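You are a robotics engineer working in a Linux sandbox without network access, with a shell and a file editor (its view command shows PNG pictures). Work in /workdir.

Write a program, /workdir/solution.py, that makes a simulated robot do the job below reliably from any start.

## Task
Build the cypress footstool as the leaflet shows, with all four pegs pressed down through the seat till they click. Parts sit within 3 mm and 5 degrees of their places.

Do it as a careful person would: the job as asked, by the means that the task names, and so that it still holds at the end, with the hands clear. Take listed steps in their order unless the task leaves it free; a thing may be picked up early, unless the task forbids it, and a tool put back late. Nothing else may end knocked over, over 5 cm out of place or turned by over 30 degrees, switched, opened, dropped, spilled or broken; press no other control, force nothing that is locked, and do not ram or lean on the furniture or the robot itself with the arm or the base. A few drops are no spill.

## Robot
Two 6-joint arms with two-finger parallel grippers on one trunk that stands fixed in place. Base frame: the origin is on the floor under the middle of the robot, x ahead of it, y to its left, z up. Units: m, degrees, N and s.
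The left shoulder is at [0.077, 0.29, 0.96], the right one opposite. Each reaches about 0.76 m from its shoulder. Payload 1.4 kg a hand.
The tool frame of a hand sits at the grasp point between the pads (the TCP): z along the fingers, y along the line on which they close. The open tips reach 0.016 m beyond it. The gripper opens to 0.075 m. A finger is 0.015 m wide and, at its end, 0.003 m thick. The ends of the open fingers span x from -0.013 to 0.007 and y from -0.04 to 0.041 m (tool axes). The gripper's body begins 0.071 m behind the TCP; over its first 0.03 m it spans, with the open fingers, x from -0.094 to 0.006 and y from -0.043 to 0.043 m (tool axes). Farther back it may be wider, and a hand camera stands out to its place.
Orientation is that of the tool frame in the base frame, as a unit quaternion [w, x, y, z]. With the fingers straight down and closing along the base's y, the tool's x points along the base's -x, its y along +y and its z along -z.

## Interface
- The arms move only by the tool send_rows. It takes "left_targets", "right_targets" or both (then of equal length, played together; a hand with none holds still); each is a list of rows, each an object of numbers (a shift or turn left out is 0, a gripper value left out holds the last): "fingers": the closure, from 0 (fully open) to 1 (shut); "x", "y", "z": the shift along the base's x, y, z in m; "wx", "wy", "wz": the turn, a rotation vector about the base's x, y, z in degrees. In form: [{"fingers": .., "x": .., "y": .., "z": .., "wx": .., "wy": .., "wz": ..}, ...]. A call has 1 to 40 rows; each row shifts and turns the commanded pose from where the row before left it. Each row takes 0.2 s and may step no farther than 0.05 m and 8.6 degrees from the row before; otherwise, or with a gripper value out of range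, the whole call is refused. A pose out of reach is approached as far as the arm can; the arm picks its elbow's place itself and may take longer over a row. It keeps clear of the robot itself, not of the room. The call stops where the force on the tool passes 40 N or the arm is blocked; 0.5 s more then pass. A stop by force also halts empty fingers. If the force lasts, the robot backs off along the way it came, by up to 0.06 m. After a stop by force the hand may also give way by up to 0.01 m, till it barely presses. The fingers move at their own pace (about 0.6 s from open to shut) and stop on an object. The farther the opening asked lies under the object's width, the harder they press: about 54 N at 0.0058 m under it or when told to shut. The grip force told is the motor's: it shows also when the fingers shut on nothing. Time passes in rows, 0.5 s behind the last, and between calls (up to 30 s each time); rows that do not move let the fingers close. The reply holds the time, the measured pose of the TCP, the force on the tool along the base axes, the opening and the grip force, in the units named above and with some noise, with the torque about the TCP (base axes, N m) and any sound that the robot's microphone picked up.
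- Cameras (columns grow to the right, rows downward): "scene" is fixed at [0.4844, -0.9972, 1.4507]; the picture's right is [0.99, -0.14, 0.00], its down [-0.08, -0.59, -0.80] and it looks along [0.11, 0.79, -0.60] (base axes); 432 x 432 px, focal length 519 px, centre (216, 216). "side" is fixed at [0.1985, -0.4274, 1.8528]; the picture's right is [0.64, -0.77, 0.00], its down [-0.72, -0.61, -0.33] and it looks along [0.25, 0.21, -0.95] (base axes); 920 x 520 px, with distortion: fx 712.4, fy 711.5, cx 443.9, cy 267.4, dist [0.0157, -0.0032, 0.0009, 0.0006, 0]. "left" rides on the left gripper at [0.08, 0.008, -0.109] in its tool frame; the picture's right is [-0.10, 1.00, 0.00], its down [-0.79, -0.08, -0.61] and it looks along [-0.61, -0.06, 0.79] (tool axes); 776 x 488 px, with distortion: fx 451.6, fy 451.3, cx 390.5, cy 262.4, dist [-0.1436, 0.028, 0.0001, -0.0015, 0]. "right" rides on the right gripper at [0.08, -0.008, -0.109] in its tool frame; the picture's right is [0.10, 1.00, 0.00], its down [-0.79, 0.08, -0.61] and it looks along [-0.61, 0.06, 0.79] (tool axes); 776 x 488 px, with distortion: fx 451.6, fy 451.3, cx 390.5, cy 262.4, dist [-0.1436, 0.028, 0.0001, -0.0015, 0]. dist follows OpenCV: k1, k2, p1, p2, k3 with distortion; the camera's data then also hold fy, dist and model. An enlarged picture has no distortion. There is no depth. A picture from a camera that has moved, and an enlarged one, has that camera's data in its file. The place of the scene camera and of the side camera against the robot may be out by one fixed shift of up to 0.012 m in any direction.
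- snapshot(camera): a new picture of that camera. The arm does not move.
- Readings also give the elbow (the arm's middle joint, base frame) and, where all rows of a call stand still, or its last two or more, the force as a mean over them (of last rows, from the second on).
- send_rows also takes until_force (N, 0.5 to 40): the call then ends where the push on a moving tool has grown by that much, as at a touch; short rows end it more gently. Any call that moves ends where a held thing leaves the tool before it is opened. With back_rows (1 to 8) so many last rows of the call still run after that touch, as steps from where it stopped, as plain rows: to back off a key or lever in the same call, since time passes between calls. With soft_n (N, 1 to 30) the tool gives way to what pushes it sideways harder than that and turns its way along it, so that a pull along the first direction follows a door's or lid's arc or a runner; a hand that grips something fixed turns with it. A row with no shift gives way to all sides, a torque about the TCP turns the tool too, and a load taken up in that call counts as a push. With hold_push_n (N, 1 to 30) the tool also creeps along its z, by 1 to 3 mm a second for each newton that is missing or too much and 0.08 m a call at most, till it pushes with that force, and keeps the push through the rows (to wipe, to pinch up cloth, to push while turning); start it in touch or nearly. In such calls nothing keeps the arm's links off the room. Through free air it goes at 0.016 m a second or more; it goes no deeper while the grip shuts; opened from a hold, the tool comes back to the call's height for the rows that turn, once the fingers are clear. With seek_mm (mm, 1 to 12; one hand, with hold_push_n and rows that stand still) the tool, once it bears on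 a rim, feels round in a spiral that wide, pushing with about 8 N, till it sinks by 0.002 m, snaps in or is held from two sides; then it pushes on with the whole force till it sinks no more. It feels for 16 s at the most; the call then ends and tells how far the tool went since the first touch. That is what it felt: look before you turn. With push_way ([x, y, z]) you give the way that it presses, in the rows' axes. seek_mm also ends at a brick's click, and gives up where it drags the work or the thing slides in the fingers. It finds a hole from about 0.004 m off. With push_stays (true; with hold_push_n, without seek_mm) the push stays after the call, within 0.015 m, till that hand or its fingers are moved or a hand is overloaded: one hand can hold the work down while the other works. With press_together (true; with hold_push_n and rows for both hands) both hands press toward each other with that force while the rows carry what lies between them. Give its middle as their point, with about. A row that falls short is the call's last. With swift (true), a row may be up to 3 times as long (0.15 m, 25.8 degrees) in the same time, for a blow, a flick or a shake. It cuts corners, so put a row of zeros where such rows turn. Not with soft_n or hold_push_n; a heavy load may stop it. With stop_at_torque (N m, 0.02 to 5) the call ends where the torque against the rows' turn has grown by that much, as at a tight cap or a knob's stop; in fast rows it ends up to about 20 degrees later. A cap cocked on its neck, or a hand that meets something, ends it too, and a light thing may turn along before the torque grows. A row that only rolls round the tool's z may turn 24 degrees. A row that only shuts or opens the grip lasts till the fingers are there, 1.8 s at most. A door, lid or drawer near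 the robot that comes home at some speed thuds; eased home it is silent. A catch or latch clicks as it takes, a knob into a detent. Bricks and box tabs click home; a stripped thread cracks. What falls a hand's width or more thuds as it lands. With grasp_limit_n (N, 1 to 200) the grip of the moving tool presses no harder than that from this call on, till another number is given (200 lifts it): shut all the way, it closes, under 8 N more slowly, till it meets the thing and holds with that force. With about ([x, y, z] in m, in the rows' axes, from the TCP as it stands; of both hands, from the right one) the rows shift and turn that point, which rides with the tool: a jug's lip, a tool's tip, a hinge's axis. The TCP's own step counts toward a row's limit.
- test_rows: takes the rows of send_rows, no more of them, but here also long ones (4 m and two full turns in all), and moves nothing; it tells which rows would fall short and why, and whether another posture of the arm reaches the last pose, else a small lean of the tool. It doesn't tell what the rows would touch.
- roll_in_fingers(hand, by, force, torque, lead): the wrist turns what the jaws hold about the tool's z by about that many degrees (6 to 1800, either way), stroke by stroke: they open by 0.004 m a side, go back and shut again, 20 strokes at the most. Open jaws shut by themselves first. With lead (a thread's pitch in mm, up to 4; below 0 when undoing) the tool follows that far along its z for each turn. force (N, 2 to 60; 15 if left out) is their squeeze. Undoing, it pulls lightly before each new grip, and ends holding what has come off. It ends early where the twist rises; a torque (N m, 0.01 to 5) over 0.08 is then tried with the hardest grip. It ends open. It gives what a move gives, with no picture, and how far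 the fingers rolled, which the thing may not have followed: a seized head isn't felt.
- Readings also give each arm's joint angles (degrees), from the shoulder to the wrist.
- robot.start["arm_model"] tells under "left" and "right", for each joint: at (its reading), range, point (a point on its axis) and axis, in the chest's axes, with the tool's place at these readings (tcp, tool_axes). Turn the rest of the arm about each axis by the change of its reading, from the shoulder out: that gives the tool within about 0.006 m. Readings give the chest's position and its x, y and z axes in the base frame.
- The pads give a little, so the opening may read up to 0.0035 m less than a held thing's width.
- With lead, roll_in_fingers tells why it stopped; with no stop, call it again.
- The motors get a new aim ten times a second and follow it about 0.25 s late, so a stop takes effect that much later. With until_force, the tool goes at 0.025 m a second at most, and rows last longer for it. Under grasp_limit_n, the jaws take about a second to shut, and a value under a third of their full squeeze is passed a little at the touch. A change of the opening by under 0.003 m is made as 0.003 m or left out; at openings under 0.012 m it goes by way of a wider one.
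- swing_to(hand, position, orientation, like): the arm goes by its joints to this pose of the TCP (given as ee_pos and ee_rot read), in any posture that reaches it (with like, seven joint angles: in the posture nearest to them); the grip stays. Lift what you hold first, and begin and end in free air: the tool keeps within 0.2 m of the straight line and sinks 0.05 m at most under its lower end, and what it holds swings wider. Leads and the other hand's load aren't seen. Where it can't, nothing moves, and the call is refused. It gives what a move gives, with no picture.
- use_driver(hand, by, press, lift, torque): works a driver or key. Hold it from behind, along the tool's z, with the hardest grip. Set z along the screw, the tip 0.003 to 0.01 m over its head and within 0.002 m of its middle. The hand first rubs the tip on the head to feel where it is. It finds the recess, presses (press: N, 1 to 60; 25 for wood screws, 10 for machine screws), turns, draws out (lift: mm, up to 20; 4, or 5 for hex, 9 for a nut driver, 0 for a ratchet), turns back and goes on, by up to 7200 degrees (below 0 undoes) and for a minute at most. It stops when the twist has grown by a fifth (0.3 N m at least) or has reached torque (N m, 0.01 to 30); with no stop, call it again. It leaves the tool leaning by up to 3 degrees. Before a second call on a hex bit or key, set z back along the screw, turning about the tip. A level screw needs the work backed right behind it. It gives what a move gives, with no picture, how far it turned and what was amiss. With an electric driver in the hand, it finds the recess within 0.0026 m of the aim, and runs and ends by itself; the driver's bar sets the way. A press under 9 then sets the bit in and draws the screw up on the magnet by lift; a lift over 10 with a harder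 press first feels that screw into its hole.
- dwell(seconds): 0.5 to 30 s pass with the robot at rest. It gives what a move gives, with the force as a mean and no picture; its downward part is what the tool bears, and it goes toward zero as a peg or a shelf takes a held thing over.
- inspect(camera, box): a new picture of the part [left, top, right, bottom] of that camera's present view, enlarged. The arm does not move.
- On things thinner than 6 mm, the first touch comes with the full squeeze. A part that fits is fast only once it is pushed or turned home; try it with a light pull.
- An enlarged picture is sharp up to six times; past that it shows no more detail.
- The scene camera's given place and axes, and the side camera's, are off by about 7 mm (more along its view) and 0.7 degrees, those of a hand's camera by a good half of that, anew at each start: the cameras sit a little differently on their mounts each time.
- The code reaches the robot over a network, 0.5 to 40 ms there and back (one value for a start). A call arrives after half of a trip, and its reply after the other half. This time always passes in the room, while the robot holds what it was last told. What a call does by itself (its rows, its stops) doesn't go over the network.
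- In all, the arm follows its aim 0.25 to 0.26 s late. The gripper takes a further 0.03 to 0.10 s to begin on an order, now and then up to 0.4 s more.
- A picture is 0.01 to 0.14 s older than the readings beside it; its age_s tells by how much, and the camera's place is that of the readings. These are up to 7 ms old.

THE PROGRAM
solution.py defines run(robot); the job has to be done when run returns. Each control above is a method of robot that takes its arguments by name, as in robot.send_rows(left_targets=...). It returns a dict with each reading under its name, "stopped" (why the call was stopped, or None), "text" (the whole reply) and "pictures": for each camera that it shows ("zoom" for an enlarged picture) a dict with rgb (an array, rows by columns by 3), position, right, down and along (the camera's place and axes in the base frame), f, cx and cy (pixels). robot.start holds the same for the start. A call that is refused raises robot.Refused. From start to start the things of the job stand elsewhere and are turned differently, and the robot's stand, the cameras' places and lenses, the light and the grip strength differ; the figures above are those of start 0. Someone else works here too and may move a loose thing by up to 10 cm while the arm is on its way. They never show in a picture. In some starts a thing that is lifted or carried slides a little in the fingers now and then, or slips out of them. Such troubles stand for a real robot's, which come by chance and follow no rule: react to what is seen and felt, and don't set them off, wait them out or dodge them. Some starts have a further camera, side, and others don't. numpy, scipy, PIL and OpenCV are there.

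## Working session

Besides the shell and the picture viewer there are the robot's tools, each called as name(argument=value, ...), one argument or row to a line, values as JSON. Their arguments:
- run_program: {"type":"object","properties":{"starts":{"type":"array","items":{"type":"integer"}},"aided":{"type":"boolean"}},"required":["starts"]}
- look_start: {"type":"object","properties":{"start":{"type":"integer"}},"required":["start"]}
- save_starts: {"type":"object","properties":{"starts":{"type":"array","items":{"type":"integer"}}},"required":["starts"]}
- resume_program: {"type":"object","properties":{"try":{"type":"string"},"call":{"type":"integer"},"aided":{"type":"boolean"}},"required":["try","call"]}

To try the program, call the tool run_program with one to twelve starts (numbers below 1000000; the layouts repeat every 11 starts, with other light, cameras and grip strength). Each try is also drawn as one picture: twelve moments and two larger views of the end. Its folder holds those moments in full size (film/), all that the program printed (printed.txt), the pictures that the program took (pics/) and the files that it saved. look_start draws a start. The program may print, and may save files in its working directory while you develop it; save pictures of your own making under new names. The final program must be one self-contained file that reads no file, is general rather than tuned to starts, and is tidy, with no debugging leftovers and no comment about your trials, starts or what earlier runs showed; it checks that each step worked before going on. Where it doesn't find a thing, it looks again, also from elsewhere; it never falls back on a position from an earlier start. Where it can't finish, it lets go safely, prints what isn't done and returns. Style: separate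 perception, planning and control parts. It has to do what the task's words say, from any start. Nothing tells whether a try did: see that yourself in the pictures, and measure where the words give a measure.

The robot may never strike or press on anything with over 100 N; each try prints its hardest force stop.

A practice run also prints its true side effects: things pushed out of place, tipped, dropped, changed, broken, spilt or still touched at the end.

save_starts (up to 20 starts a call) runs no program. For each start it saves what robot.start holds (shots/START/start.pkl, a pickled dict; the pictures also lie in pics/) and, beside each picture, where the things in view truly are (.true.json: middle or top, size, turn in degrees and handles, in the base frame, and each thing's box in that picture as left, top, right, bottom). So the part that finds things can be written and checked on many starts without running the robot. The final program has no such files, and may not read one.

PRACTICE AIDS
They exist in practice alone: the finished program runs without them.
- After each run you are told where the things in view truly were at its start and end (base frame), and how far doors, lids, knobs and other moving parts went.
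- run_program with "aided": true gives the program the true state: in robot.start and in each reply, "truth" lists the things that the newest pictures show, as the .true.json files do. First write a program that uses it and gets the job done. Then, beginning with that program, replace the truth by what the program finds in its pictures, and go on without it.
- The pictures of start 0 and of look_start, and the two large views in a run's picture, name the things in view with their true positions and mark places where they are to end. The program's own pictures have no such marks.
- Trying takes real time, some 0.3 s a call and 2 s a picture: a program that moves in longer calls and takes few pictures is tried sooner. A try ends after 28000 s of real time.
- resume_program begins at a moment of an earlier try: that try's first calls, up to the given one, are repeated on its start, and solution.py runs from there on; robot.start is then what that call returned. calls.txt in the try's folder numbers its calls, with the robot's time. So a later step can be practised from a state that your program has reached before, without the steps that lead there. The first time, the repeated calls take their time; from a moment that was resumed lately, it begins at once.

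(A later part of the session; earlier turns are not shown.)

```bash
cd /workdir; cat src/i_skills.py
```

```text
# ======================================================================================
# Control, second part: what a hand does with a part.
# ======================================================================================

TOUCH = 8  # N
FIRST_SQUEEZE, FULL_SQUEEZE = 6, 200  # N; a hard grip would shoot away a peg that is caught by its bevel
POISED = {LEG: 0.003, RAIL: 0.034, SEAT: 0.008, PEG: PEG_STARTED + 0.004}  # heights over a part's place for the last look
DRAG_LAG = 0.015  # the seat stays this far behind the aim of the fingers that draw it
SHORTFALL = {RAIL: 0.004, SEAT: 0.0025, PEG: 0.005}  # a part that stops this far above its place has met something


def squared_to_pads(shape, in_hand, grip):
    """Where a part lies in the hand once the pads have shut on it."""
    if shape is PEG and grip.width == PEG_THICK:
        rotation = aligning(in_hand[:3, 2], in_hand[:3, 2] * [1, 0, 1])
    else:
        normal = in_hand[:3, :3] @ grip.tool[:3, 1] if shape is not PEG else in_hand[:3, 2]
        rotation = aligning(normal, Y * np.sign(normal[1]))
    squared = pose(rotation) @ in_hand
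    squared[1, 3] = inverse(grip.tool)[1, 3]
    return squared


def around(point, reach):
    return point + reach * np.vstack([np.eye(3), -np.eye(3)])


class Hands:
    def __init__(self, robot, arms, eyes):
        self.arms, self.eyes, self.mover = arms, eyes, Mover(robot)

    def other(self, arm):
        return self.arms[arm is self.arms[0]]

    def obstacles(self, arm, *without):
        bodies = [body for body in self.eyes.solids() if body is not arm.load and body not in without]
        return [(body.shape, body.pose) for body in bodies] + arm_obstacles(self.other(arm))

    def travel(self, arm, joints, opening=None):
        way = None
        if joint_room(joints) > -5:
            way = WayFinder(arm, joints, self.obstacles(arm), self.eyes.table, max(arm.opening, opening or 0)).search()
        if way is None:
            arm.failures.append(joints)
            raise Mishap(f"the {arm.hand} arm finds no free way")
        self.mover.follow(arm, way, opening)

    def park(self, arm, target, watched, busy=()):
        """Takes an arm to where it sees a target and hides none of the watched points from the fixed cameras."""
        lines = [(camera.pose[:3, 3], point) for camera in self.eyes.fixed for point in watched]
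        joints = choose_lookout(arm, target, lines, busy)
        if np.abs(joints - arm.joints).max() > 6:
            self.travel(arm, joints, FULL_OPENING)

    def make_way(self, arm, tools):
        """Parks the other arm clear of one that is to work at these poses, looking at the last of them."""
        places = np.array(tools)[:, :3, 3]
        self.park(self.other(arm), places[-1], places[-1:], arm_points(arm, np.nan_to_num(arm.solve(tools))))

    def unseen(self, arm, focus, close=None, watchers=2):
        """Looks for some bodies with a hand's own camera, and with others too if close gives points to enlarge."""
        views = [self.eyes.view(self.eyes.on_hand[arm])]
        if close is not None:
            views += self.eyes.close_views(arm, focus, close, watchers)
        return self.eyes.find_again(views, focus)

    def look(self, arm, focus, close=None, watchers=2):
        for body in self.unseen(arm, focus, close, watchers):
            raise Mishap(f"the {NAMES[body.shape]} is not where it was expected")

    def approach(self, arm, tool, opening=None):
        """Travels to a true pose, or over it by as much as the arm's height may be in doubt there."""
        margin = 2.5 * arm.height_doubt(np.nan_to_num(arm.solve(tool))) - 0.008
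        options = arm.solve([raised(tool, height) for height in np.linspace(max(margin, 0), 0, 4)])
        self.travel(arm, options[np.minimum(arm.room(options), LEAST_ROOM).argmax()], opening)

    def grasp(self, arm, body, grip):
        self.eyes.unsure(body, RELEASED)
        vantage = choose_vantage(arm, body, grip, self.obstacles(arm))
        if vantage is not None:
            self.approach(arm, vantage, grip.opening)
            self.look(arm, [body])
        self.approach(arm, grip.hover(body.pose), grip.opening)
        self.look(arm, [body], None if body.shape is PEG else body.corners, 1)
        self.mover.settle(arm, grip.hover(body.pose), 0.002)
        self.mover.settle(arm, raised(body.pose @ grip.tool, 0.005), 0.0015)
        self.look(arm, [body])
        where = body.pose
        if body.shape is PEG and not on_end(where):
            self.mover.settle(arm, raised(where @ grip.tool, 0.002), 0.0008)
            if self.mover.lower(arm, 0.008, TOUCH)["stopped"]:
                where = raised(where, np.clip(arm.tool.pose[2, 3] - (where @ grip.tool)[2, 3] + 0.0005, -0.004, 0.004))
        else:
            self.mover.settle(arm, where @ grip.tool, 0.0008)
        self.mover.set_opening(arm, 0.0, grasp_limit_n=FIRST_SQUEEZE)
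        self.mover.set_opening(arm, 0.0, grasp_limit_n=FULL_SQUEEZE)
        arm.grip = grip
        if abs(arm.opening - grip.width + 0.001) > 0.004:
            self.back_off(arm)
            raise Mishap(f"the fingers did not shut on the {NAMES[body.shape]}")
        arm.origin = body.pose
        arm.load, arm.in_hand = body, squared_to_pads(body.shape, inverse(arm.tool.pose) @ where, grip)

    def take(self, arm, body, grip):
        self.grasp(arm, body, grip)
        self.mover.settle(arm, raised(arm.tool.pose, 0.003 + (LIFT if body.floor == TABLE else RISE[body.shape])), 0.003)

    def steer(self, arm, wanted, within, tries=4):
        """Moves the load to a pose."""
        self.mover.settle(arm, wanted @ inverse(arm.in_hand), within, carry(arm.in_hand, arm.load.shape.corners), tries)

    def line_up(self, arm, aim, height, focus, close):
        """Brings the load to a height over the pose that aim gives, looking and correcting till it is seen there."""
        for _ in range(4):
            self.steer(arm, raised(aim(), height), 0.001)
            self.eyes.unsure(arm.load, SURVEYED)
            self.look(arm, focus, close)
            if miss(arm.load.pose, raised(aim(), height), arm.load.shape.corners) < 0.002:
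                return
        raise Mishap(f"the {NAMES[arm.load.shape]} could not be lined up")

    def set_down(self, arm, goal, beyond=0.004):
        """Lowers the load till it rests; gives the height that it then has over its goal."""
        drop = arm.load.pose[2, 3] - goal[2, 3]
        if drop < 0.008 or not self.mover.lower(arm, drop - 0.004, TOUCH, 0.002)["stopped"]:
            self.mover.lower(arm, arm.load.pose[2, 3] - goal[2, 3] + beyond, TOUCH)
        return arm.load.pose[2, 3] - goal[2, 3]

    def back_off(self, arm):
        self.mover.set_opening(arm, arm.grip.opening)
        self.mover.settle(arm, arm.tool.pose @ shift(z=-arm.grip.back_off), 0.005)

    def let_go(self, arm, goal):
        body, arm.load = arm.load, None
        body.floor = TABLE if carry(goal, body.shape.corners)[:, 2].min() < TABLE + 0.01 else None
        if body.floor is not None:
            body.pose = levelled(body.shape, body.pose)
        self.eyes.unsure(body, RELEASED)
        self.back_off(arm)

    def set_free(self, arm):
        """Sets whatever a hand holds on what lies under it, and lets go."""
        if arm.load is not None:
            self.mover.lower(arm, arm.load.corners[:, 2].min() - TABLE + 0.005, TOUCH, 0.004)
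            self.let_go(arm, arm.load.pose)

    def withdraw(self, arm):
        """Lifts an empty hand away from the table, where things may no longer be as they were known."""
        if arm.load is None:
            goal = choose_retreat(arm, self.obstacles(arm))
            if goal[2, 3] > arm.tool.pose[2, 3] + 0.01:
                self.mover.slide(arm, goal)

    def bring(self, arm, wanted):
        self.approach(arm, wanted @ inverse(arm.in_hand))
        self.eyes.unsure(arm.load, RELEASED)

    def put_down(self, arm, goal):
        body = arm.load
        self.bring(arm, raised(goal, LIFT))
        if not self.unseen(arm, [body], np.vstack([body.corners, carry(goal, body.shape.corners)]), 1):
            self.steer(arm, raised(goal, 0.004), 0.0015)
        self.set_down(arm, goal, 0.01)
        self.let_go(arm, goal)
        self.look(arm, [body])

    def fit_in(self, arm, aim, built):
        """Puts the load into the stool, at the pose that aim gives."""
        body = arm.load
        self.bring(arm, raised(aim(), RISE[body.shape]))
        if body.shape is PEG:
            focus, close = [body, built[-1]], around(aim()[:3, 3], 0.055)
        else:
            focus = [body, *built[:2]]
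            close = np.vstack([carry(aim(), body.shape.corners), *(part.corners for part in focus)])
        self.look(arm, focus, close)
        height = POISED[body.shape]
        for _ in range(3):
            self.line_up(arm, aim, height, focus, close)
            if body.shape is LEG:
                self.steer(arm, raised(aim(), 0.001), 0.0006, 12)
                break
            self.steer(arm, raised(aim(), height - 0.001), 0.0007, 10)
            if self.set_down(arm, aim(), 0.0 if body.shape is PEG else 0.004) < SHORTFALL[body.shape]:
                break
            self.mover.settle(arm, raised(arm.tool.pose, aim()[2, 3] + height - body.pose[2, 3]), 0.003)
        else:
            raise Mishap(f"the {NAMES[body.shape]} does not go in")
        self.let_go(arm, aim())
        for part in built:
            self.eyes.unsure(part, SURVEYED)
        if body.shape is PEG:
            body.pose = raised(aim(), PEG_STARTED - PEG_LOOSE)
        elif body.shape is SEAT:
            body.floor = aim()[2, 3]
        self.look(arm, focus, close)

    def press(self, move, hole, stool):
        """Presses a peg home; tells whether it clicked."""
        arm, peg = move.arm, move.body
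        rise = PEG_LONG - peg_depth(peg, hole())
        close = around(hole()[:3, 3], 0.055)

        def over_peg(height):
            return pose(move.rotation, carry(hole(), Z * (rise + height)) - move.rotation @ move.tip)

        self.approach(arm, over_peg(0.018), 0.0)
        self.look(arm, [stool])
        self.mover.settle(arm, over_peg(0.005), 0.001)
        self.look(arm, [stool])
        self.mover.settle(arm, over_peg(0.003), 0.0008)
        clicked = self.mover.push_down(arm, move.tip, rise + 0.014)
        self.mover.settle(arm, over_peg(0.018), 0.005)
        self.eyes.unsure(stool, RELEASED)
        if not clicked:
            self.eyes.unsure(peg, FRESH)
            self.look(arm, [stool, peg], close)
        return clicked

    def shove(self, move):
        """Slides the stool over the table by its seat, which would come off the pegs if it were lifted."""
        arm, stool = move.arm, move.body
        self.grasp(arm, stool, move.grip)
        self.mover.slide(arm, raised(move.goal, 0.002) @ inverse(arm.in_hand), 0.005, until_force=BLOCKED)
        self.mover.lower(arm, 0.005, TOUCH)
        self.let_go(arm, move.goal)
        self.eyes.unsure(stool, FRESH)
        self.look(arm, [stool], stool.corners)

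    def drag(self, move):
        arm, seat = move.arm, move.body
        self.eyes.unsure(seat, RELEASED)
        self.approach(arm, raised(seat.pose @ move.hook, 0.035), 0.0)
        self.look(arm, [seat])
        self.mover.settle(arm, raised(seat.pose @ move.hook, 0.016), 0.0015)
        self.look(arm, [seat])
        self.mover.settle(arm, seat.pose @ move.hook, 0.0015)
        pull = seat.pose[:3, :3] @ move.pull
        self.mover.slide(arm, shift(*pull + DRAG_LAG * unit(pull)) @ arm.tool.pose, 0.008)
        self.mover.settle(arm, shift(*-0.005 * unit(pull)) @ arm.tool.pose, 0.003)
        self.mover.settle(arm, raised(arm.tool.pose, 0.035), 0.005)
        seat.pose = move.goal
        self.eyes.unsure(seat, FRESH)
        self.look(arm, [seat])
```

```bash
cd /workdir; cat src/j_job.py src/z_main.py src/g3_stool.py
```

```text
# ======================================================================================
# The job.
# ======================================================================================

MOST_STEPS, MOST_TROUBLES = 70, 16
TABLE_POINTS = np.array([(x, y, TABLE) for x in (0.35, 0.5, 0.65) for y in (-0.4, -0.2, 0, 0.2, 0.4)])


class Stuck(Exception):
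    """The job cannot be finished."""


class Job:
    def __init__(self, robot):
        self.robot = robot
        self.arms = [Arm(hand, robot.start) for hand in SIDES]
        self.eyes = Eyes(robot, self.arms)
        self.hands = Hands(robot, self.arms, self.eyes)
        self.planner = self.progress = None
        self.working = None  # the arm that is making a move
        self.unsettled = True  # whether the table must be surveyed before the next step
        self.last_places = []  # where things were last known to be that have gone missing
        self.troubles = self.dead_ends = self.searches = 0

    def run(self):
        for _ in range(MOST_STEPS):
            try:
                if not self.step():
                    return
                self.dead_ends = 0
            except (Mishap, NoPlan) as trouble:
                self.note(trouble)

    def note(self, trouble):
        print(f"Looking again: {trouble}.")
        self.unsettled = True
        self.troubles += 1
        if isinstance(trouble, Dropped):
            self.last_places.append(trouble.body.middle)
            self.eyes.bodies.remove(trouble.body)
        elif isinstance(trouble, NoPlan):
            self.dead_ends += 1
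            if self.progress and self.progress.stool is None and len(self.progress.built) < 3:
                self.progress = None
        elif self.working is not None:
            self.working.failures.append(self.working.joints)
        if self.troubles > MOST_TROUBLES or self.dead_ends > 2:
            raise Stuck(str(trouble))

    def step(self):
        """Makes the next move; False if none is left."""
        surveyed, self.working = self.unsettled, None
        if self.unsettled:
            self.recover()
        self.review()
        progress = self.progress
        if len(progress.pressed) == len(HOLE_PLACES):
            return False
        for number, peg in progress.filling(self.eyes.all(PEG)).items():
            self.press(number, peg)
            return True
        move = self.next_move()
        arm, body = move.arm, move.body
        self.hands.make_way(arm, move.tools())
        if not surveyed:
            self.glance(self.hands.other(arm))
        self.working = arm
        if isinstance(move, Drag):
            self.hands.drag(move)
            return True
        if body.shape is STOOL:
            self.hands.shove(move)
            return True
        self.hands.take(arm, body, move.grip)
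        built = [progress.stool] if progress.stool else list(progress.built)
        if move.place is None or not built:
            self.hands.put_down(arm, move.goal)
        else:
            in_stool = inverse(progress.site) @ move.goal
            progress.attempts[body] = progress.attempts.get(body, 0) + 1
            self.hands.fit_in(arm, lambda: progress.frame(body.shape) @ in_stool, built)
        return True

    def layout(self):
        return {body: body.pose for body in self.eyes.solids()}

    def review(self):
        """Works out how far the stool has come, choosing its place first if it has none."""
        eyes = self.eyes
        if self.progress is None or self.progress.is_void(eyes.bodies):
            parts = eyes.all(LEG), *eyes.all(RAIL), *eyes.all(SEAT), eyes.all(PEG)
            self.progress = Progress(*self.planner.choose_site(self.layout(), parts))
        progress = self.progress
        if STOOL not in eyes.kit:
            progress.review(eyes.bodies)
            if len(progress.built) < 4:
                return
            for body in progress.built:
                eyes.retire(body)
            eyes.kit[STOOL] = 1
            eyes.add(Body(STOOL, levelled(STOOL, body.pose @ inverse(SEAT_PLACE))), SURVEYED)
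        progress.stool, = eyes.all(STOOL)
        progress.site = progress.frame(PEG)

    def next_move(self):
        progress = self.progress
        steps = progress.steps(self.eyes.bodies)
        if not steps:
            raise NoPlan("a peg is missing")
        for peg in self.eyes.all(PEG):
            if on_end(peg.pose):
                peg.pose = self.planner.handiest_turn(self.layout(), peg)
        try:
            return next(self.planner.plan(self.layout(), progress.site, steps))
        except NoPlan:
            if len(progress.pressed) < 2:
                raise
            turned = inverse(progress.stool.pose) @ progress.site
            return self.planner.uncover(self.layout(), progress.stool, Step(steps[0].body, [turned @ place for place in steps[0].places]))

    def press(self, number, peg):
        progress = self.progress
        move = self.planner.plan_press(self.layout(), peg, progress.holes()[number])
        self.hands.make_way(move.arm, [pose(move.rotation, peg.middle)])
        self.working = move.arm
        if not self.hands.press(move, lambda: progress.holes()[number], progress.stool):
            raise Mishap("a peg did not click")
        progress.pressed.add(number)
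        self.eyes.retire(peg)

    def trusted(self):
        """The boards that the one on top of them vouches for."""
        built = list(self.progress.built) if self.progress else []
        return built[:2] if len(built) > 2 and built[2] in self.eyes.bodies else []

    def glance(self, idle_arm):
        """Checks that nothing has been moved since the last step."""
        views = [self.eyes.view(camera) for camera in (self.eyes.fixed[0], self.eyes.on_hand[idle_arm])]
        for body in self.eyes.misplaced(views, self.trusted()):
            raise Mishap(f"the {NAMES[body.shape]} is not where it was")

    def recover(self):
        """Clears the hands away, finds where everything is, and puts back what a hand still holds."""
        for arm in self.arms:
            self.hands.withdraw(arm)
        self.survey()
        for arm in self.arms:
            if arm.load is not None:
                self.hands.put_down(arm, arm.origin)
        if set(self.eyes.missing()) - {BLOCK}:
            self.search()
        for shape in set(self.eyes.missing()) - {BLOCK, PEG}:
            raise NoPlan(f"the {NAMES[shape]} is not to be seen")
        self.planner = Planner(self.arms, self.eyes.table)
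        self.unsettled = False

    def survey(self):
        eyes = self.eyes
        for arm in self.arms:
            if arm.load is None:
                self.rest(arm)
        views = [eyes.view(camera) for camera in eyes.fixed]
        for camera in eyes.on_hand.values():
            picture = eyes.picture(camera)
            if eyes.table is None:
                camera.calibrate([picture, self.robot.start["pictures"][camera.name]])
            views.append(eyes.view(camera, picture))
        known = list(eyes.bodies)
        for body in known:
            eyes.unsure(body, SURVEYED)
        eyes.take_stock(views, self.trusted() + [arm.load for arm in self.arms])
        self.last_places += [body.middle for body in known if body not in eyes.bodies]

    def search(self):
        """Takes a hand's camera over the table, and down beside the stool, till nothing is missing."""
        eyes = self.eyes
        self.searches += 1
        targets = [(np.r_[place[:2], TABLE], False) for place in self.last_places[::-1][:2]]
        if self.searches <= 3:
            targets += [(point, False) for point in TABLE_POINTS if point[0] != 0.5]
            targets += [(stool.pose[:3, 3], True) for stool in eyes.all(STOOL)]
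        for target, low in targets:
            for arm in sorted(self.arms, key=lambda arm: -SIDES[arm.hand] * target[1]):
                self.hands.park(self.hands.other(arm), target, [target], [target])
                joints = choose_viewpoint(arm, target, self.hands.obstacles(arm), low)
                if joints is not None:
                    self.hands.travel(arm, joints)
                    eyes.take_stock([eyes.view(eyes.on_hand[arm])], eyes.bodies[:])
                    if not set(eyes.missing()) - {BLOCK}:
                        return
                    if not low:
                        break

    def leave(self):
        """Lets go of whatever is held, and takes the hands away."""
        for arm in self.arms:
            for action in (self.hands.set_free, self.hands.withdraw, self.rest):
                try:
                    action(arm)
                except Mishap as trouble:
                    print(f"While clearing away: {trouble}.")

    def rest(self, arm):
        self.hands.park(arm, np.array([0.47, SIDES[arm.hand] * 0.2, TABLE]), TABLE_POINTS + 0.02 * Z)

    def report(self):
        progress = self.progress
        boards = 0 if progress is None else 4 if progress.stool else len(progress.built)
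        pegs = len(progress.pressed) if progress else 0
        undone = ["the first leg", "the second leg", "the rail", "the seat"][boards:] + [f"{4 - pegs} of the 4 pegs"] * (pegs < 4)
        print("Not done: " + ", ".join(undone) + "." if undone else "The stool is built, and all four pegs have clicked home.")
def run(robot):
    job = Job(robot)
    try:
        job.run()
    except Stuck as reason:
        print(f"Giving up: {reason}.")
    job.leave()
    job.report()
# ======================================================================================
# Planning, third part: how far the stool has come.
# ======================================================================================

SEAT_FIT = 0.0013  # how far the holes of the seat may be from those of the legs
LENIENCY = (1.0, 1.0, 1.25, 1.5, 1.75)  # by the number of times that a board has been put in


def laid_over(start, points, targets):
    """The upright pose near start that brings points (in its frame) nearest to their targets."""
    points = carry(start, points)
    here, there = points - points.mean(0), targets - targets.mean(0)
    yaw = heading([(here * there)[:, :2].sum(), np.cross(here, there)[:, 2].sum()])
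    return upright(*targets.mean(0)[:2], 0, yaw) @ shift(*-points.mean(0)[:2]) @ start


def peg_depth(peg, hole):
    """How far a peg's lower end is down a hole; None if it does not stand in it."""
    local = inverse(hole) @ peg.pose
    depth = PEG_LONG / 2 - local[2, 3]
    return depth if abs(local[2, 2]) > 0.93 and norm(local[:2, 3]) < 0.005 and -0.001 < depth < 0.05 else None


class Progress:
    """Where the stool is built, and what is in it so far."""

    def __init__(self, site, order):
        self.site, self.order = site, order
        self.built = {}  # the boards that are in, with their places
        self.attempts = {}  # how often each body has been put in
        self.stool = None  # the four boards as one body, once they are all in
        self.pressed = set()  # the numbers of the holes whose pegs are home

    def is_void(self, bodies):
        """Whether the legs for which this site was chosen have been lost from sight before one of them stood on it."""
        return self.stool is None and not any(leg in bodies for leg in self.built) and any(leg not in bodies for leg, _ in self.order)

    def frame(self, shape):
        """The stool's frame as it matters to the next part of this shape."""
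        if self.stool is not None:
            return facing_like(self.stool.pose, self.site)
        poses, places = [facing_like(body.pose, self.site) for body in self.built][:2], list(self.built.values())[:2]
        if len(poses) < 2:
            return levelled(LEG, poses[0]) @ inverse(places[0]) if poses else self.site
        half_span = 0.01 if shape is RAIL else HOLE_SPAN / 2
        marks = np.array([(0, side * half_span, LEG_HIGH) for side in (-1, 1)])
        return laid_over(self.site, *(np.vstack([carry(where, marks) for where in frames]) for frames in (places, poses)))

    def review(self, bodies):
        """Finds which boards are in their places."""
        legs = [(body, place) for body in [*self.built, *bodies] for place in LEG_PLACES
                if body in bodies and body.shape is LEG and is_at(body.pose, self.site @ place, 0.012, 5) and body.pose[2, 2] > 0.999]
        self.built = dict(legs[:1])
        bridged = any(body.shape is RAIL and body.middle[2] > TABLE + 0.09 and body.pose[2, 2] > 0.9 for body in bodies)
        for shape in (LEG, RAIL, SEAT) if legs else ():
            step = self._next_board(bodies, shape)
            if not step or not self._fits(step.body, self.frame(shape) @ step.places[0], bridged):
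                break
            self.built[step.body] = step.places[0]
        self.site = levelled(STOOL, self.frame(SEAT))

    def _fits(self, body, wanted, bridged):
        leniency = LENIENCY[min(self.attempts.get(body, 0), len(LENIENCY) - 1)]
        if body.shape is SEAT:
            return miss(facing_like(body.pose, wanted), wanted, seat_holes()) < SEAT_FIT * leniency
        metres, degrees = LEG_FIT if body.shape is LEG and not bridged else PART_FIT
        return is_at(body.pose, wanted, min(metres * leniency, PART_FIT[0]), min(degrees * leniency, PART_FIT[1]))

    def _next_board(self, bodies, shape):
        places = {LEG: [place for place in LEG_PLACES if not any(place is used for used in self.built.values())],
                  RAIL: [RAIL_PLACE], SEAT: [SEAT_PLACE]}[shape]
        return next((Step(body, places) for body in bodies if body.shape is shape and body not in self.built), None)

    def holes(self):
        return [self.frame(PEG) @ place for place in HOLE_PLACES]

    def filling(self, pegs):
        """Which loose peg stands in which hole, by the hole's number."""
        return {k: peg for k, hole in enumerate(self.holes()) for peg in pegs if k not in self.pressed and peg_depth(peg, hole) is not None}

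    def steps(self, bodies):
        """What is still to be put in, in the leaflet's order."""
        free = [place for k, place in enumerate(HOLE_PLACES) if k not in self.pressed]
        pegs = [Step(body, free) for body in bodies if body.shape is PEG]
        if self.stool is not None:
            return pegs
        legs = [Step(leg, [place]) for leg, place in self.order] if not self.built else [self._next_board(bodies, LEG)]
        return [step for step in legs + [self._next_board(bodies, shape) for shape in (RAIL, SEAT)] if step] + pegs
```

```bash
cd /workdir; cat src/a_base.py src/b_parts.py
```

```text
"""Builds the cypress footstool: two legs, the rail, the seat and four pegs."""

import itertools
import math
from dataclasses import dataclass, replace
from functools import cache, cached_property

import cv2
import numpy as np
from scipy import fft
from scipy.sparse.csgraph import dijkstra
from scipy.spatial.transform import Rotation

# ======================================================================================
# Geometry. Poses are 4 x 4 matrices in the base frame; lengths in m, angles in degrees.
# ======================================================================================

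X, Y, Z = np.eye(3)


def turn(axis, degrees):
    """The rotation matrix about a unit axis."""
    return cv2.Rodrigues(np.asarray(axis, float) * math.radians(degrees))[0]


def pose(rotation=None, position=(0, 0, 0)):
    result = np.eye(4)
    if rotation is not None:
        result[:3, :3] = rotation
    result[:3, 3] = position
    return result


def shift(x=0.0, y=0.0, z=0.0):
    return pose(None, (x, y, z))


def upright(x, y, z, yaw):
    return pose(turn(Z, yaw), (x, y, z))


def raised(frame, height):
    return shift(z=height) @ frame


def inverse(frame):
    return pose(frame[:3, :3].T, -frame[:3, :3].T @ frame[:3, 3])


def carry(frame, points):
    """Takes points from a frame into its parent."""
    return np.asarray(points, float) @ frame[:3, :3].T + frame[:3, 3]


def spread_over(frames, points):
    """The same points carried by each of several poses."""
    return points @ np.swapaxes(frames[..., :3, :3], -1, -2) + frames[..., None, :3, 3]


def rotation_vector(rotation):
    """Axis times angle, in radians."""
    return Rotation.from_matrix(rotation[:3, :3]).as_rotvec()


def difference(start, end):
    """The shift (m) and turn (degrees) from one pose to another, along the base axes."""
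    return end[:3, 3] - start[:3, 3], np.degrees(rotation_vector(end[:3, :3] @ start[:3, :3].T))


def distance(start, end):
    step, spin = difference(start, end)
    return norm(step), norm(spin)


def miss(frame, wanted, points):
    """How far the worst of a frame's points is from its aim; height counts less."""
    return np.linalg.norm((carry(frame, points) - carry(wanted, points)) * [1, 1, 0.35], axis=1).max()


def between(start, end, share):
    step, spin = difference(start, end)
    return pose(turn(spin, share) @ start[:3, :3], start[:3, 3] + share * step)


def norm(vector):
    return float(np.linalg.norm(vector))


def unit(vectors):
    vectors = np.asarray(vectors, float)
    return vectors / np.maximum(np.linalg.norm(vectors, axis=-1, keepdims=True), 1e-12)


def heading(vector):
    return math.degrees(math.atan2(vector[1], vector[0]))


def yaw_of(frame):
    return heading(frame[:3, 0])


def wrap(degrees, period=360.0):
    return (degrees + period / 2) % period - period / 2


def angle_between(first, second):
    return math.degrees(math.acos(np.clip(unit(first) @ unit(second), -1, 1)))


def aligning(first, second):
    """The smallest rotation that takes one direction to another."""
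    return turn(unit(np.cross(first, second)), angle_between(first, second))


def skew(vector):
    return np.cross(np.eye(3), vector)


class Frame:
    """Something whose pose a fit may change."""

    def __init__(self, where):
        self.pose = where


# ======================================================================================
# The kit. A part's origin is the middle of its underside (a peg's: its middle), z is up,
# and x runs along the finished stool.
# ======================================================================================

TABLE = 0.74

LEG_THICK, LEG_WIDE, LEG_HIGH = 0.022, 0.135, 0.132
LEG_NOTCH, LEG_NOTCH_DEEP, LEG_BEVEL = 0.0192, 0.0295, 0.002
ARCH_WIDE, ARCH_HIGH = 0.068, 0.026
RAIL_LONG, RAIL_THICK, RAIL_HIGH = 0.228, 0.018, 0.0445
RAIL_NOTCH, RAIL_NOTCH_DEEP, RAIL_BEVEL, RAIL_CLIP = 0.0235, 0.0205, 0.002, (0.008, 0.012)
SEAT_LONG, SEAT_WIDE, SEAT_THICK, SEAT_BEVEL = 0.25, 0.15, 0.022, 0.004
GROOVE_WIDE, GROOVE_DEEP, GROOVE_BEVEL = 0.0235, 0.004, 0.0025
SLOT_LONG, SLOT_INNER, SLOT_OUTER = 0.084, 0.018, 0.044
LEG_SPAN, HOLE_SPAN, LEG_HOLE, SEAT_HOLE = 0.17, 0.092, 0.013, 0.0135
BLOCK_LONG, BLOCK_WIDE, BLOCK_HIGH, BLOCK_PITCH, BLOCK_HOLE = 0.175, 0.036, 0.02, 0.045, 0.0134
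PEG_LONG, PEG_THICK, PEG_BEVEL = 0.04, 0.012, (0.0022, 0.003)

SAMPLE_STEP = 0.004
NO_SLIVER = 0.05
CONTACT_SHADE = 0.0007  # a standing part's lower edge shows this much above its underside


class Shape:
    """Boxes for the bulk of a thing."""

    channel = "grey"
    fidelity = 0.0003  # how closely its outline in a picture follows the model
    faintest = 0.035  # the least contrast of an edge
    plainness = 1.0  # how much an edge counts that is seen in front of it

    def __init__(self, boxes):
        self.boxes = np.array(boxes, float)
        self.low, self.high = self.boxes[:, 0].min(0), self.boxes[:, 1].max(0)
        self.middle = (self.low + self.high) / 2
        self.radius = norm(self.high - self.low) / 2
        self.corners = np.array(list(itertools.product(*zip(self.low, self.high))))


class Board(Shape):
    """A wooden part: points along its sharp edges, with the two faces that meet there."""

    def __init__(self, boxes, edges):
        super().__init__(boxes)
        self.points, self.tangents, self.normals, self.across = (np.concatenate(column) for column in zip(*edges))
        self.points[:, 2] = np.maximum(self.points[:, 2], CONTACT_SHADE)


class Leaflet(Shape):
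    plainness = 0.25


class Peg(Shape):
    """A bevelled cylinder along z, told from its surroundings by its red."""

    channel = "red"
    fidelity = 0.0008
    faintest = 0.07

    def __init__(self):
        radius, end = PEG_THICK / 2, PEG_LONG / 2
        super().__init__([[(-radius, -radius, -end), (radius, radius, end)]])
        rings = [(radius - PEG_BEVEL[0], end), (radius, end - PEG_BEVEL[1])]
        angles = np.arange(32) * np.pi / 16
        self.rims = np.array([(r * math.cos(a), r * math.sin(a), side * z) for r, z in rings for side in (-1, 1) for a in angles])

    def outline(self, eye):
        """Points of the outline as seen from the eye, its direction there and the way to its redder side."""
        ahead = unit(-eye)
        first = unit(np.cross(ahead, X if abs(ahead[0]) < 0.7 else Y))
        rays = self.rims - eye
        flat = np.c_[rays @ first, rays @ np.cross(ahead, first)] / (rays @ ahead)[:, None]
        order = cv2.convexHull((flat * 1e3).astype(np.float32), returnPoints=False).ravel()
        order = np.r_[order, order[0]]
        walked = np.r_[0, np.cumsum(np.linalg.norm(np.diff(flat[order], axis=0), axis=1))]
        stops = (np.arange(40) + 0.5) / 40 * walked[-1]
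        here, beyond = (np.stack([np.interp(s, walked, c) for c in self.rims[order].T], 1) for s in (stops, stops + 1e-5))
        return here, unit(beyond - here), -here


def straight_edge(start, end, normals, across):
    """Samples of one edge; across holds, for each face, the way over it to its far side."""
    start, end = np.array(start, float), np.array(end, float)
    margin = 0.001 * unit(end - start)
    count = max(1, round(norm(end - start) / SAMPLE_STEP))
    shares = ((np.arange(count) + 0.5) / count)[:, None]
    points = start + margin + shares * (end - start - 2 * margin)
    return points, np.tile(unit(end - start), (count, 1)), np.tile(normals, (count, 1, 1)), np.tile(across, (count, 1, 1))


def prism_edges(half_outline, sideways, depth):
    """The edges of a board whose outline (sideways, z) is mirrored from its right half, listed upward."""
    outline = list(half_outline) + [(-u, z) for u, z in reversed(half_outline) if u > 0]
    corners = [u * sideways + z * Z for u, z in outline]
    front = np.cross(sideways, Z)
    edges = []
    for before, corner, after in zip(corners[-1:] + corners, corners, corners[1:] + corners[:1]):
        out, out_before = unit(np.cross(after - corner, front)), unit(np.cross(corner - before, front))
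        if norm(after - corner) > 0.005:
            for side in (front, -front):
                offset = side * depth / 2
                edges.append(straight_edge(corner + offset, after + offset, [out, side], [-side * depth, -out * 0.02]))
        if np.cross(out_before, out) @ front > 0.5:
            offset = front * depth / 2
            edges.append(straight_edge(corner - offset, corner + offset, [out_before, out], [before - corner, after - corner]))
    return edges


def hole_edge(x, y, z, width, count=14):
    angles = np.arange(count) * 2 * np.pi / count
    out = np.stack([np.cos(angles), np.sin(angles), np.zeros(count)], 1)
    up = np.tile(Z, (count, 1))
    return [x, y, z] + out * width / 2, np.cross(up, out), np.stack([up, -out], 1), np.stack([out, -up], 1) * NO_SLIVER


def make_leg():
    side, notch, floor, arch = LEG_WIDE / 2, LEG_NOTCH / 2, LEG_HIGH - LEG_NOTCH_DEEP, ARCH_WIDE / 2
    outline = [(arch * math.sin(a), ARCH_HIGH * math.cos(a)) for a in np.linspace(0, np.pi / 2, 6)]
    outline += [(side, 0), (side, LEG_HIGH), (notch + LEG_BEVEL, LEG_HIGH), (notch, LEG_HIGH - LEG_BEVEL), (notch, floor)]
    edges = prism_edges(outline, Y, LEG_THICK) + [hole_edge(0, s * HOLE_SPAN / 2, LEG_HIGH, LEG_HOLE) for s in (-1, 1)]
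    x = LEG_THICK / 2
    boxes = [[(-x, -side, 0), (x, -notch, LEG_HIGH)], [(-x, notch, 0), (x, side, LEG_HIGH)], [(-x, -side, 0), (x, side, floor)]]
    return Board(boxes, edges)


def make_rail():
    end, inner, outer = RAIL_LONG / 2, (LEG_SPAN - RAIL_NOTCH) / 2, (LEG_SPAN + RAIL_NOTCH) / 2
    outline = [(inner - RAIL_BEVEL, 0), (inner, RAIL_BEVEL), (inner, RAIL_NOTCH_DEEP), (outer, RAIL_NOTCH_DEEP),
               (outer, RAIL_BEVEL), (outer + RAIL_BEVEL, 0), (end - RAIL_CLIP[0], 0), (end, RAIL_CLIP[1]), (end, RAIL_HIGH)]
    y = RAIL_THICK / 2
    spans = [(-end, end, RAIL_NOTCH_DEEP), (-inner, inner, 0), (-end, -outer, 0), (outer, end, 0)]
    return Board([[(a, -y, z), (b, y, RAIL_HIGH)] for a, b, z in spans], prism_edges(outline, X, RAIL_THICK))


def seat_holes():
    return [np.array([a * LEG_SPAN / 2, b * HOLE_SPAN / 2, SEAT_THICK]) for a in (-1, 1) for b in (-1, 1)]


def make_seat():
    end, inner, outer = SEAT_LONG / 2, (LEG_SPAN - GROOVE_WIDE) / 2, (LEG_SPAN + GROOVE_WIDE) / 2
    outline = [(inner - GROOVE_BEVEL, 0), (inner, GROOVE_BEVEL), (inner, GROOVE_DEEP), (outer, GROOVE_DEEP),
               (outer, GROOVE_BEVEL), (outer + GROOVE_BEVEL, 0), (end, 0), (end, SEAT_THICK - SEAT_BEVEL),
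               (end - SEAT_BEVEL, SEAT_THICK)]
    edges = prism_edges(outline, X, SEAT_WIDE) + [hole_edge(*hole, SEAT_HOLE) for hole in seat_holes()]
    for side in (-1, 1):
        near, far = sorted((side * SLOT_INNER, side * SLOT_OUTER))
        x = SLOT_LONG / 2
        corners = np.array([(-x, near, SEAT_THICK), (x, near, SEAT_THICK), (x, far, SEAT_THICK), (-x, far, SEAT_THICK)])
        for corner, after in zip(corners, np.roll(corners, -1, 0)):
            out = unit(np.cross(after - corner, Z))
            edges.append(straight_edge(corner, after, [Z, -out], [out * NO_SLIVER, -Z * NO_SLIVER]))
    x, y = SLOT_LONG / 2, SEAT_WIDE / 2
    spans = [(-end, -y, -x, y), (x, -y, end, y), (-end, -y, end, -SLOT_OUTER), (-end, SLOT_OUTER, end, y),
             (-end, -SLOT_INNER, end, SLOT_INNER)]
    return Board([[(a, b, 0), (c, d, SEAT_THICK)] for a, b, c, d in spans], edges)


def make_block():
    x, y = BLOCK_LONG / 2, BLOCK_WIDE / 2
    edges = prism_edges([(x, 0), (x, BLOCK_HIGH)], X, BLOCK_WIDE)
    edges += [hole_edge((k - 1.5) * BLOCK_PITCH, 0, BLOCK_HIGH, BLOCK_HOLE) for k in range(4)]
    return Board([[(-x, -y, 0), (x, y, BLOCK_HIGH)]], edges)


def joined(boards):
    """One shape from some (board, pose) pairs."""
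    boxes = [box + place[:3, 3] for board, place in boards for box in board.boxes]
    return Board(boxes, [(board.points + place[:3, 3], board.tangents, board.normals, board.across) for board, place in boards])


LEG, RAIL, SEAT, BLOCK, PEG = make_leg(), make_rail(), make_seat(), make_block(), Peg()

# The places of the parts in the stool.
HALF_TURN = pose(turn(Z, 180))
LEG_PLACES = [shift(x=side * LEG_SPAN / 2) for side in (-1, 1)]
RAIL_PLACE = shift(z=LEG_HIGH - LEG_NOTCH_DEEP - RAIL_NOTCH_DEEP)
SEAT_PLACE = shift(z=LEG_HIGH - GROOVE_DEEP)
HOLE_PLACES = [SEAT_PLACE @ shift(*hole) for hole in seat_holes()]
PEG_LOOSE = 0.0225  # how deep a peg drops into its hole by itself

STOOL = joined([(LEG, place) for place in LEG_PLACES] + [(RAIL, RAIL_PLACE), (SEAT, SEAT_PLACE)])
NAMES = {LEG: "leg", RAIL: "rail", SEAT: "seat", BLOCK: "block", PEG: "peg", STOOL: "stool"}


class Body(Frame):
    """A thing in the room; floor is the height of the level top on which it is known to rest, if any."""

    def __init__(self, shape, where, floor=TABLE):
        super().__init__(where)
        self.shape, self.floor = shape, floor

    @property
    def middle(self):
        return carry(self.pose, self.shape.middle)

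    @property
    def corners(self):
        return carry(self.pose, self.shape.corners)


def on_end(where):
    return abs(where[2, 2]) > 0.8


def levelled(shape, where, floor=TABLE):
    """The nearest pose in which a shape rests on a level top."""
    axes = where[:3, :3].T
    if shape is PEG and not on_end(where):
        return lying_peg(where[0, 3], where[1, 3], heading(axes[2]), floor)
    up = axes[np.abs(axes[:, 2]).argmax()]
    rotation = aligning(up * np.sign(up[2]), Z) @ where[:3, :3]
    lowest = (shape.corners @ rotation.T)[:, 2].min()
    return pose(rotation, (where[0, 3], where[1, 3], floor - lowest))


def lying_peg(x, y, facing, floor=TABLE):
    return upright(x, y, floor + PEG_THICK / 2, facing) @ pose(turn(Y, 90))


def standing_peg(hole, depth):
    return hole @ shift(z=PEG_LONG / 2 - depth)


def facing_like(where, wanted):
    """A board's pose, or the same turned half round, whichever is nearer to another pose."""
    return where if where[:3, 0] @ wanted[:3, 0] > 0 else where @ HALF_TURN


def is_at(where, wanted, metres, degrees):
    """Whether a board is this near to a pose, either way round."""
    step, spin = distance(facing_like(where, wanted), wanted)
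    return step <= metres and spin <= degrees
```

```bash
cd /workdir; cat src/c_arm.py
```

```text
# ======================================================================================
# The robot. Joint angles: swing, shoulder, elbow, wrist pitch, wrist yaw, roll; all zero
# with the upper arm upright and forearm and tool pointing ahead.
# ======================================================================================

SIDES = {"left": 1, "right": -1}
SWING_AXIS, SHOULDER_OUT, SHOULDER_HIGH = (0.06, 0.3), 0.02, 0.96
UPPER_ARM, FOREARM, WRIST = 0.264, (0.245, 0.06), 0.074
FLANGE = pose(turn(Y, 90), (0.1663, 0, -0.044))
JOINT_LOW = np.array([-130, -80, -60, -88, -88, -118])
JOINT_HIGH = np.array([130, 110, 85, 88, 88, 118])
JOINT_AXES = (2, 1, 1, 1, 2, 0)
JOINT_STIFFNESS = np.array([400, 360, 400, 23, 25, 38])  # N m per radian
FULL_OPENING, FINGER_REACH = 0.075, 0.016
HAND_CAMERA, CAMERA_LEAN = (0.08, 0, -0.109), 37.6
HAND_BALLS = np.array([(0.09, 0, -0.111, 0.026), (-0.04, 0, -0.061, 0.08), (-0.019, 0, -0.016, 0.058), (-0.044, 0, -0.166, 0.05)])


def turns(axis, radians):
    """Poses that turn about x, y or z (0, 1, 2), for an array of angles."""
    result = np.zeros(np.shape(radians) + (4, 4))
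    a, b = (axis + 1) % 3, (axis + 2) % 3
    result[..., axis, axis] = result[..., 3, 3] = 1
    result[..., a, a] = result[..., b, b] = np.cos(radians)
    result[..., b, a] = np.sin(radians)
    result[..., a, b] = -np.sin(radians)
    return result


def link_poses(hand, joints):
    """The poses of the six links and of the tool."""
    offsets = [(SWING_AXIS[0], SIDES[hand] * SWING_AXIS[1], SHOULDER_HIGH), (SHOULDER_OUT, 0, 0), (0, 0, UPPER_ARM),
               (FOREARM[0], 0, FOREARM[1]), (WRIST, 0, 0), (0, 0, 0)]
    links = [np.eye(4)]
    for k, offset in enumerate(offsets):
        links.append(links[-1] @ shift(*offset) @ turns(JOINT_AXES[k], np.radians(joints[..., k])))
    return links[1:] + [links[-1] @ FLANGE]


def tool_pose(hand, joints):
    return link_poses(hand, joints)[-1]


def solve_joints(hand, tools):
    """The joint angles for tool poses; NaN where they are too far off."""
    wrist = tools[..., :3, :] @ inverse(FLANGE)[:, 3]
    x, y, z = np.moveaxis(wrist - [SWING_AXIS[0], SIDES[hand] * SWING_AXIS[1], SHOULDER_HIGH], -1, 0)
    swing = np.arctan2(y, x)
    cosine, sine = np.cos(swing)[..., None], np.sin(swing)[..., None]
    outward = cosine * tools[..., 0, :3] + sine * tools[..., 1, :3]
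    sideways = cosine * tools[..., 1, :3] - sine * tools[..., 0, :3]
    yaw, pitch = np.arcsin(sideways[..., 2].clip(-1, 1)), np.arctan2(-tools[..., 2, 2], outward[..., 2])
    over = np.sin(pitch)[..., None] * outward + np.cos(pitch)[..., None] * tools[..., 2, :3]
    roll = np.arctan2(over[..., 1], -over[..., 0])
    out, up = np.hypot(x, y) - SHOULDER_OUT - WRIST * np.cos(pitch), z + WRIST * np.sin(pitch)
    forearm = math.hypot(*FOREARM)
    stretch = (out ** 2 + up ** 2 - UPPER_ARM ** 2 - forearm ** 2) / (2 * UPPER_ARM * forearm)
    bend = np.arccos(np.where(np.abs(stretch) <= 1, stretch, np.nan))
    shoulder = np.arctan2(out, up) - np.arctan2(forearm * np.sin(bend), UPPER_ARM + forearm * np.cos(bend))
    elbow = bend - math.atan2(*FOREARM)
    return np.degrees(np.stack([swing, shoulder, elbow, pitch - shoulder - elbow, yaw, roll], -1))


def joint_room(joints):
    """Degrees left to the nearest end of a joint's range."""
    return np.nan_to_num(np.minimum(joints - JOINT_LOW, JOINT_HIGH - joints).min(-1), nan=-90)


def body_gap(hand, tools):
    """How far hands are from the bar under the shoulders, the arms' feet and the other upper arm, which the robot keeps them off."""
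    x, y, z = np.moveaxis(spread_over(tools, HAND_BALLS[:, :3]), -1, 0)
    bar = np.hypot(np.maximum(x - 0.16, 0), np.maximum(z - 0.842, 0))
    foot = np.hypot(np.maximum(np.hypot(x - 0.05, np.abs(y) - SWING_AXIS[1]) - 0.065, 0), np.maximum(z - 0.995, 0))
    other_arm = np.hypot(x - SWING_AXIS[0], y + SIDES[hand] * SWING_AXIS[1]) - 0.12
    return (np.min([bar, foot, other_arm], 0) - HAND_BALLS[:, 3]).min(-1)


def joint_slopes(hand, joints):
    """How the tool shifts and turns per radian of each joint."""
    *links, tool = link_poses(hand, joints)
    axes = np.array([link[:3, k] for link, k in zip(links, JOINT_AXES)])
    return np.hstack([np.cross(axes, [tool[:3, 3] - link[:3, 3] for link in links]), axes]).T


def joint_give(hand, joints, point, force):
    """The degrees by which the joints must be sent further for a point of the tool to push with a force."""
    lever_arm = tool_pose(hand, joints)[:3, :3] @ point
    return np.degrees(joint_slopes(hand, joints).T @ np.r_[force, np.cross(lever_arm, force)] / JOINT_STIFFNESS)


def pointing(facing, lean=0.0, roll=0.0):
    """A tool rotation: fingers down, camera looking along the heading, fingers leaning that way and to its left."""
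    return turn(Z, facing) @ turn(X, roll) @ turn(Y, -lean) @ np.diag([-1.0, 1, -1])


def lump(low_end, high_end):
    """Eight corners from two rectangles (x from, x to, y from, y to, z)."""
    return np.array([[[(end[i], end[j], end[4]) for j in (2, 3)] for i in (0, 1)] for end in (low_end, high_end)], float)


def box_lump(low, high):
    return lump(*[(low[0], high[0], low[1], high[1], z) for z in (low[2], high[2])])


def lump_points(lumps, spacing):
    """Points spread over the skin of some lumps."""
    points = []
    for corners in lumps:
        shares = [np.linspace(0, 1, int(np.linalg.norm(np.diff(corners, axis=k), axis=-1).max() / spacing) + 2) for k in range(3)]
        a, b, c = (grid.ravel() for grid in np.meshgrid(*shares))
        skin = (a % 1 == 0) | (b % 1 == 0) | (c % 1 == 0)
        points.append(np.einsum("in,jn,kn,ijkd->nd", [1 - a, a], [1 - b, b], [1 - c, c], corners)[skin])
    points = np.vstack(points)
    _, kept = np.unique(np.rint(points / spacing), axis=0, return_index=True)
    return np.vstack([points[kept], np.reshape(lumps, (-1, 3))])


def finger_lumps(opening):
    cuts = [(-0.008, 0.007, 0.003, FINGER_REACH), (-0.029, 0.008, 0.0065, -0.012), (-0.058, 0.008, 0.02, -0.045)]
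    ends = [(back, front, opening / 2 - 0.0005, opening / 2 + thick, z) for back, front, thick, z in cuts]
    return [lump(a, b) * [1, side, 1] for a, b in zip(ends, ends[1:]) for side in (-1, 1)]


def palm_lumps(opening):
    """The fingers' roots and slides, and the gripper's body."""
    inner, outer = opening / 2, opening / 2 + 0.023
    root = lump((-0.058, 0.008, inner, outer, -0.045), (-0.096, 0.008, inner, outer, -0.055))
    wide = max(outer, 0.043)
    return [root, root * [1, -1, 1], box_lump((-0.096, -wide, -0.09), (0.008, wide, -0.062))]


MOTOR_LUMPS = [box_lump((-0.074, -0.03, -0.2), (-0.014, 0.03, -0.09))]
CAMERA_LUMPS = [box_lump((-0.014, -0.012, -0.13), (0.08, 0.012, -0.118)), box_lump((0.078, -0.02, -0.14), (0.108, 0.02, -0.107))]
ARM_LUMPS = {1: box_lump((-0.04, -0.05, 0), (0.04, 0.05, 0.3)), 2: box_lump((-0.03, -0.04, 0.01), (0.28, 0.04, 0.1)),
             3: box_lump((-0.03, -0.04, -0.035), (0.105, 0.04, 0.095))}


class Fingers(Shape):
    """The dark outline that a hand's camera sees of its own open fingers."""

    # Each edge: start, end (y counted from the finger's inner face), samples, and the way out of the finger.
    EDGES = [((8.1, 22.0, -51.3), (7.5, 6.4, -12.3), 12, (0, 10, 0)), ((7.5, 6.4, -12.3), (7.1, 2.1, 13.9), 9, (0, 10, 0)),
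             ((4.1, -0.7, 15.3), (-6.9, -0.6, 14.7), 5, (0, 0, 10)), ((-6.8, -1.2, 12.1), (-38.9, 0.6, -24.9), 14, (-10, 0, 8))]

    def __init__(self, opening):
        super().__init__(np.zeros((1, 2, 3)))
        rows = []
        for start, end, count, out in self.EDGES:
            way = np.subtract(end, start)
            rows += [np.array([start + share * way + Y * opening * 500, way, out]) / 1000 * [1, side, 1]
                     for share in np.linspace(0.1, 0.9, count) for side in (-1, 1)]
        self.rows = np.array(rows)

    def outline(self, eye):
        return self.rows[:, 0], unit(self.rows[:, 1]), self.rows[:, 2]


class Arm:
    """One arm's readings, with a running estimate (a Kalman filter) of how far they lie from the truth.

    The errors are a lasting and a passing offset of each joint, in radians, and a shift of the whole arm.
    """

    SPREADS = np.r_[np.radians([2.5] * 6 + [0.5] * 6), 0.008, 0.008, 0.003]
    PASSING = slice(6, 12)
    MEMORY = 80.0  # degrees of joint travel over which the passing offsets are renewed

    def __init__(self, hand, reply):
        self.hand = hand
        self.errors, self.covariance = np.zeros(15), np.diag(self.SPREADS ** 2)
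        self.tool = Frame(np.eye(4))
        self.joints = None
        self.load = self.in_hand = self.grip = self.origin = None  # what it holds, how, and where that was taken from
        self.failures = []  # joint readings at which a move has failed
        self.read(reply)

    def read(self, reply):
        rotation = Rotation.from_quat(np.roll(reply[self.hand + "_ee_rot"], -1)).as_matrix()
        self.reading = pose(rotation, reply[self.hand + "_ee_pos"])
        self.opening, self.force = reply[self.hand + "_width"], np.array(reply[self.hand + "_contact_force"])
        joints = solve_joints(self.hand, self.reading)
        if np.isnan(joints).any():
            angles, side = np.delete(reply[self.hand + "_joint angles"], 2), SIDES[self.hand]
            joints = (angles - [0, 0, 90, 0, 90, 0]) * [-side, 1, 1, 1, side, -side]
        if self.joints is not None:
            self.forget(np.abs(joints - self.joints).sum())
        self.joints = joints
        self._place()

    def forget(self, travel):
        kept = np.ones(15)
        kept[self.PASSING] = math.exp(-travel / self.MEMORY)
        self.errors = self.errors * kept
        self.covariance = self.covariance * np.outer(kept, kept) + np.diag(self.SPREADS ** 2 * (1 - kept ** 2))

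    @property
    def offsets(self):
        return np.degrees(self.errors[:6] + self.errors[self.PASSING])

    def links(self, joints=None):
        """The true poses of the links and the tool at these joint readings."""
        joints = self.joints if joints is None else joints
        return [shift(*self.errors[12:]) @ link for link in link_poses(self.hand, joints + self.offsets)]

    def solve(self, tools):
        """The joint readings at which the tool truly has these poses."""
        moved = np.array(tools)
        moved[..., :3, 3] -= self.errors[12:]
        return solve_joints(self.hand, moved) - self.offsets

    def room(self, joints):
        """Degrees left to the end of a joint's range, or millimetres to the robot's body if these are fewer."""
        rows = np.reshape(joints, (-1, 6))
        room = joint_room(rows)
        near = room > -10
        room[near] = np.minimum(room[near], 1000 * body_gap(self.hand, tool_pose(self.hand, rows[near])))
        return room.reshape(np.shape(joints)[:-1])

    def failures_near(self, joints):
        return sum((np.abs(joints - failure).max(-1) < 6 for failure in self.failures), np.zeros(np.shape(joints)[:-1]))

    def _slopes(self, joints=None):
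        slopes = joint_slopes(self.hand, (self.joints if joints is None else joints) + self.offsets)
        return np.hstack([slopes, slopes, np.eye(6)[:, :3]])

    def tool_doubt(self):
        """The covariance of the tool's shift and turn along the base axes."""
        slopes = self._slopes()
        return slopes @ self.covariance @ slopes.T + np.diag([2e-4] * 3 + [1e-3] * 3) ** 2

    def height_doubt(self, joints):
        """The spread of the tool's true height at other joint readings."""
        slopes = self._slopes(joints)[2]
        return math.sqrt(slopes[:6] @ self.covariance[:6, :6] @ slopes[:6] + (slopes ** 2 * self.SPREADS ** 2)[self.PASSING].sum())

    def learn(self, seen, doubt):
        """Takes in a pose of the tool, with its covariance, that a fit found from this estimate."""
        before = self.tool_doubt()
        gain = self.covariance @ self._slopes().T @ np.linalg.inv(before)
        for _ in range(3):
            step, spin = difference(self.links()[-1], seen)
            self.errors = self.errors + gain @ np.r_[step, np.radians(spin)]
        self.covariance = self.covariance - gain @ (before - doubt) @ gain.T
        self._place()

    def _place(self):
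        self.tool.pose = self.links()[-1]
        if self.load is not None:
            self.load.pose = self.tool.pose @ self.in_hand
```

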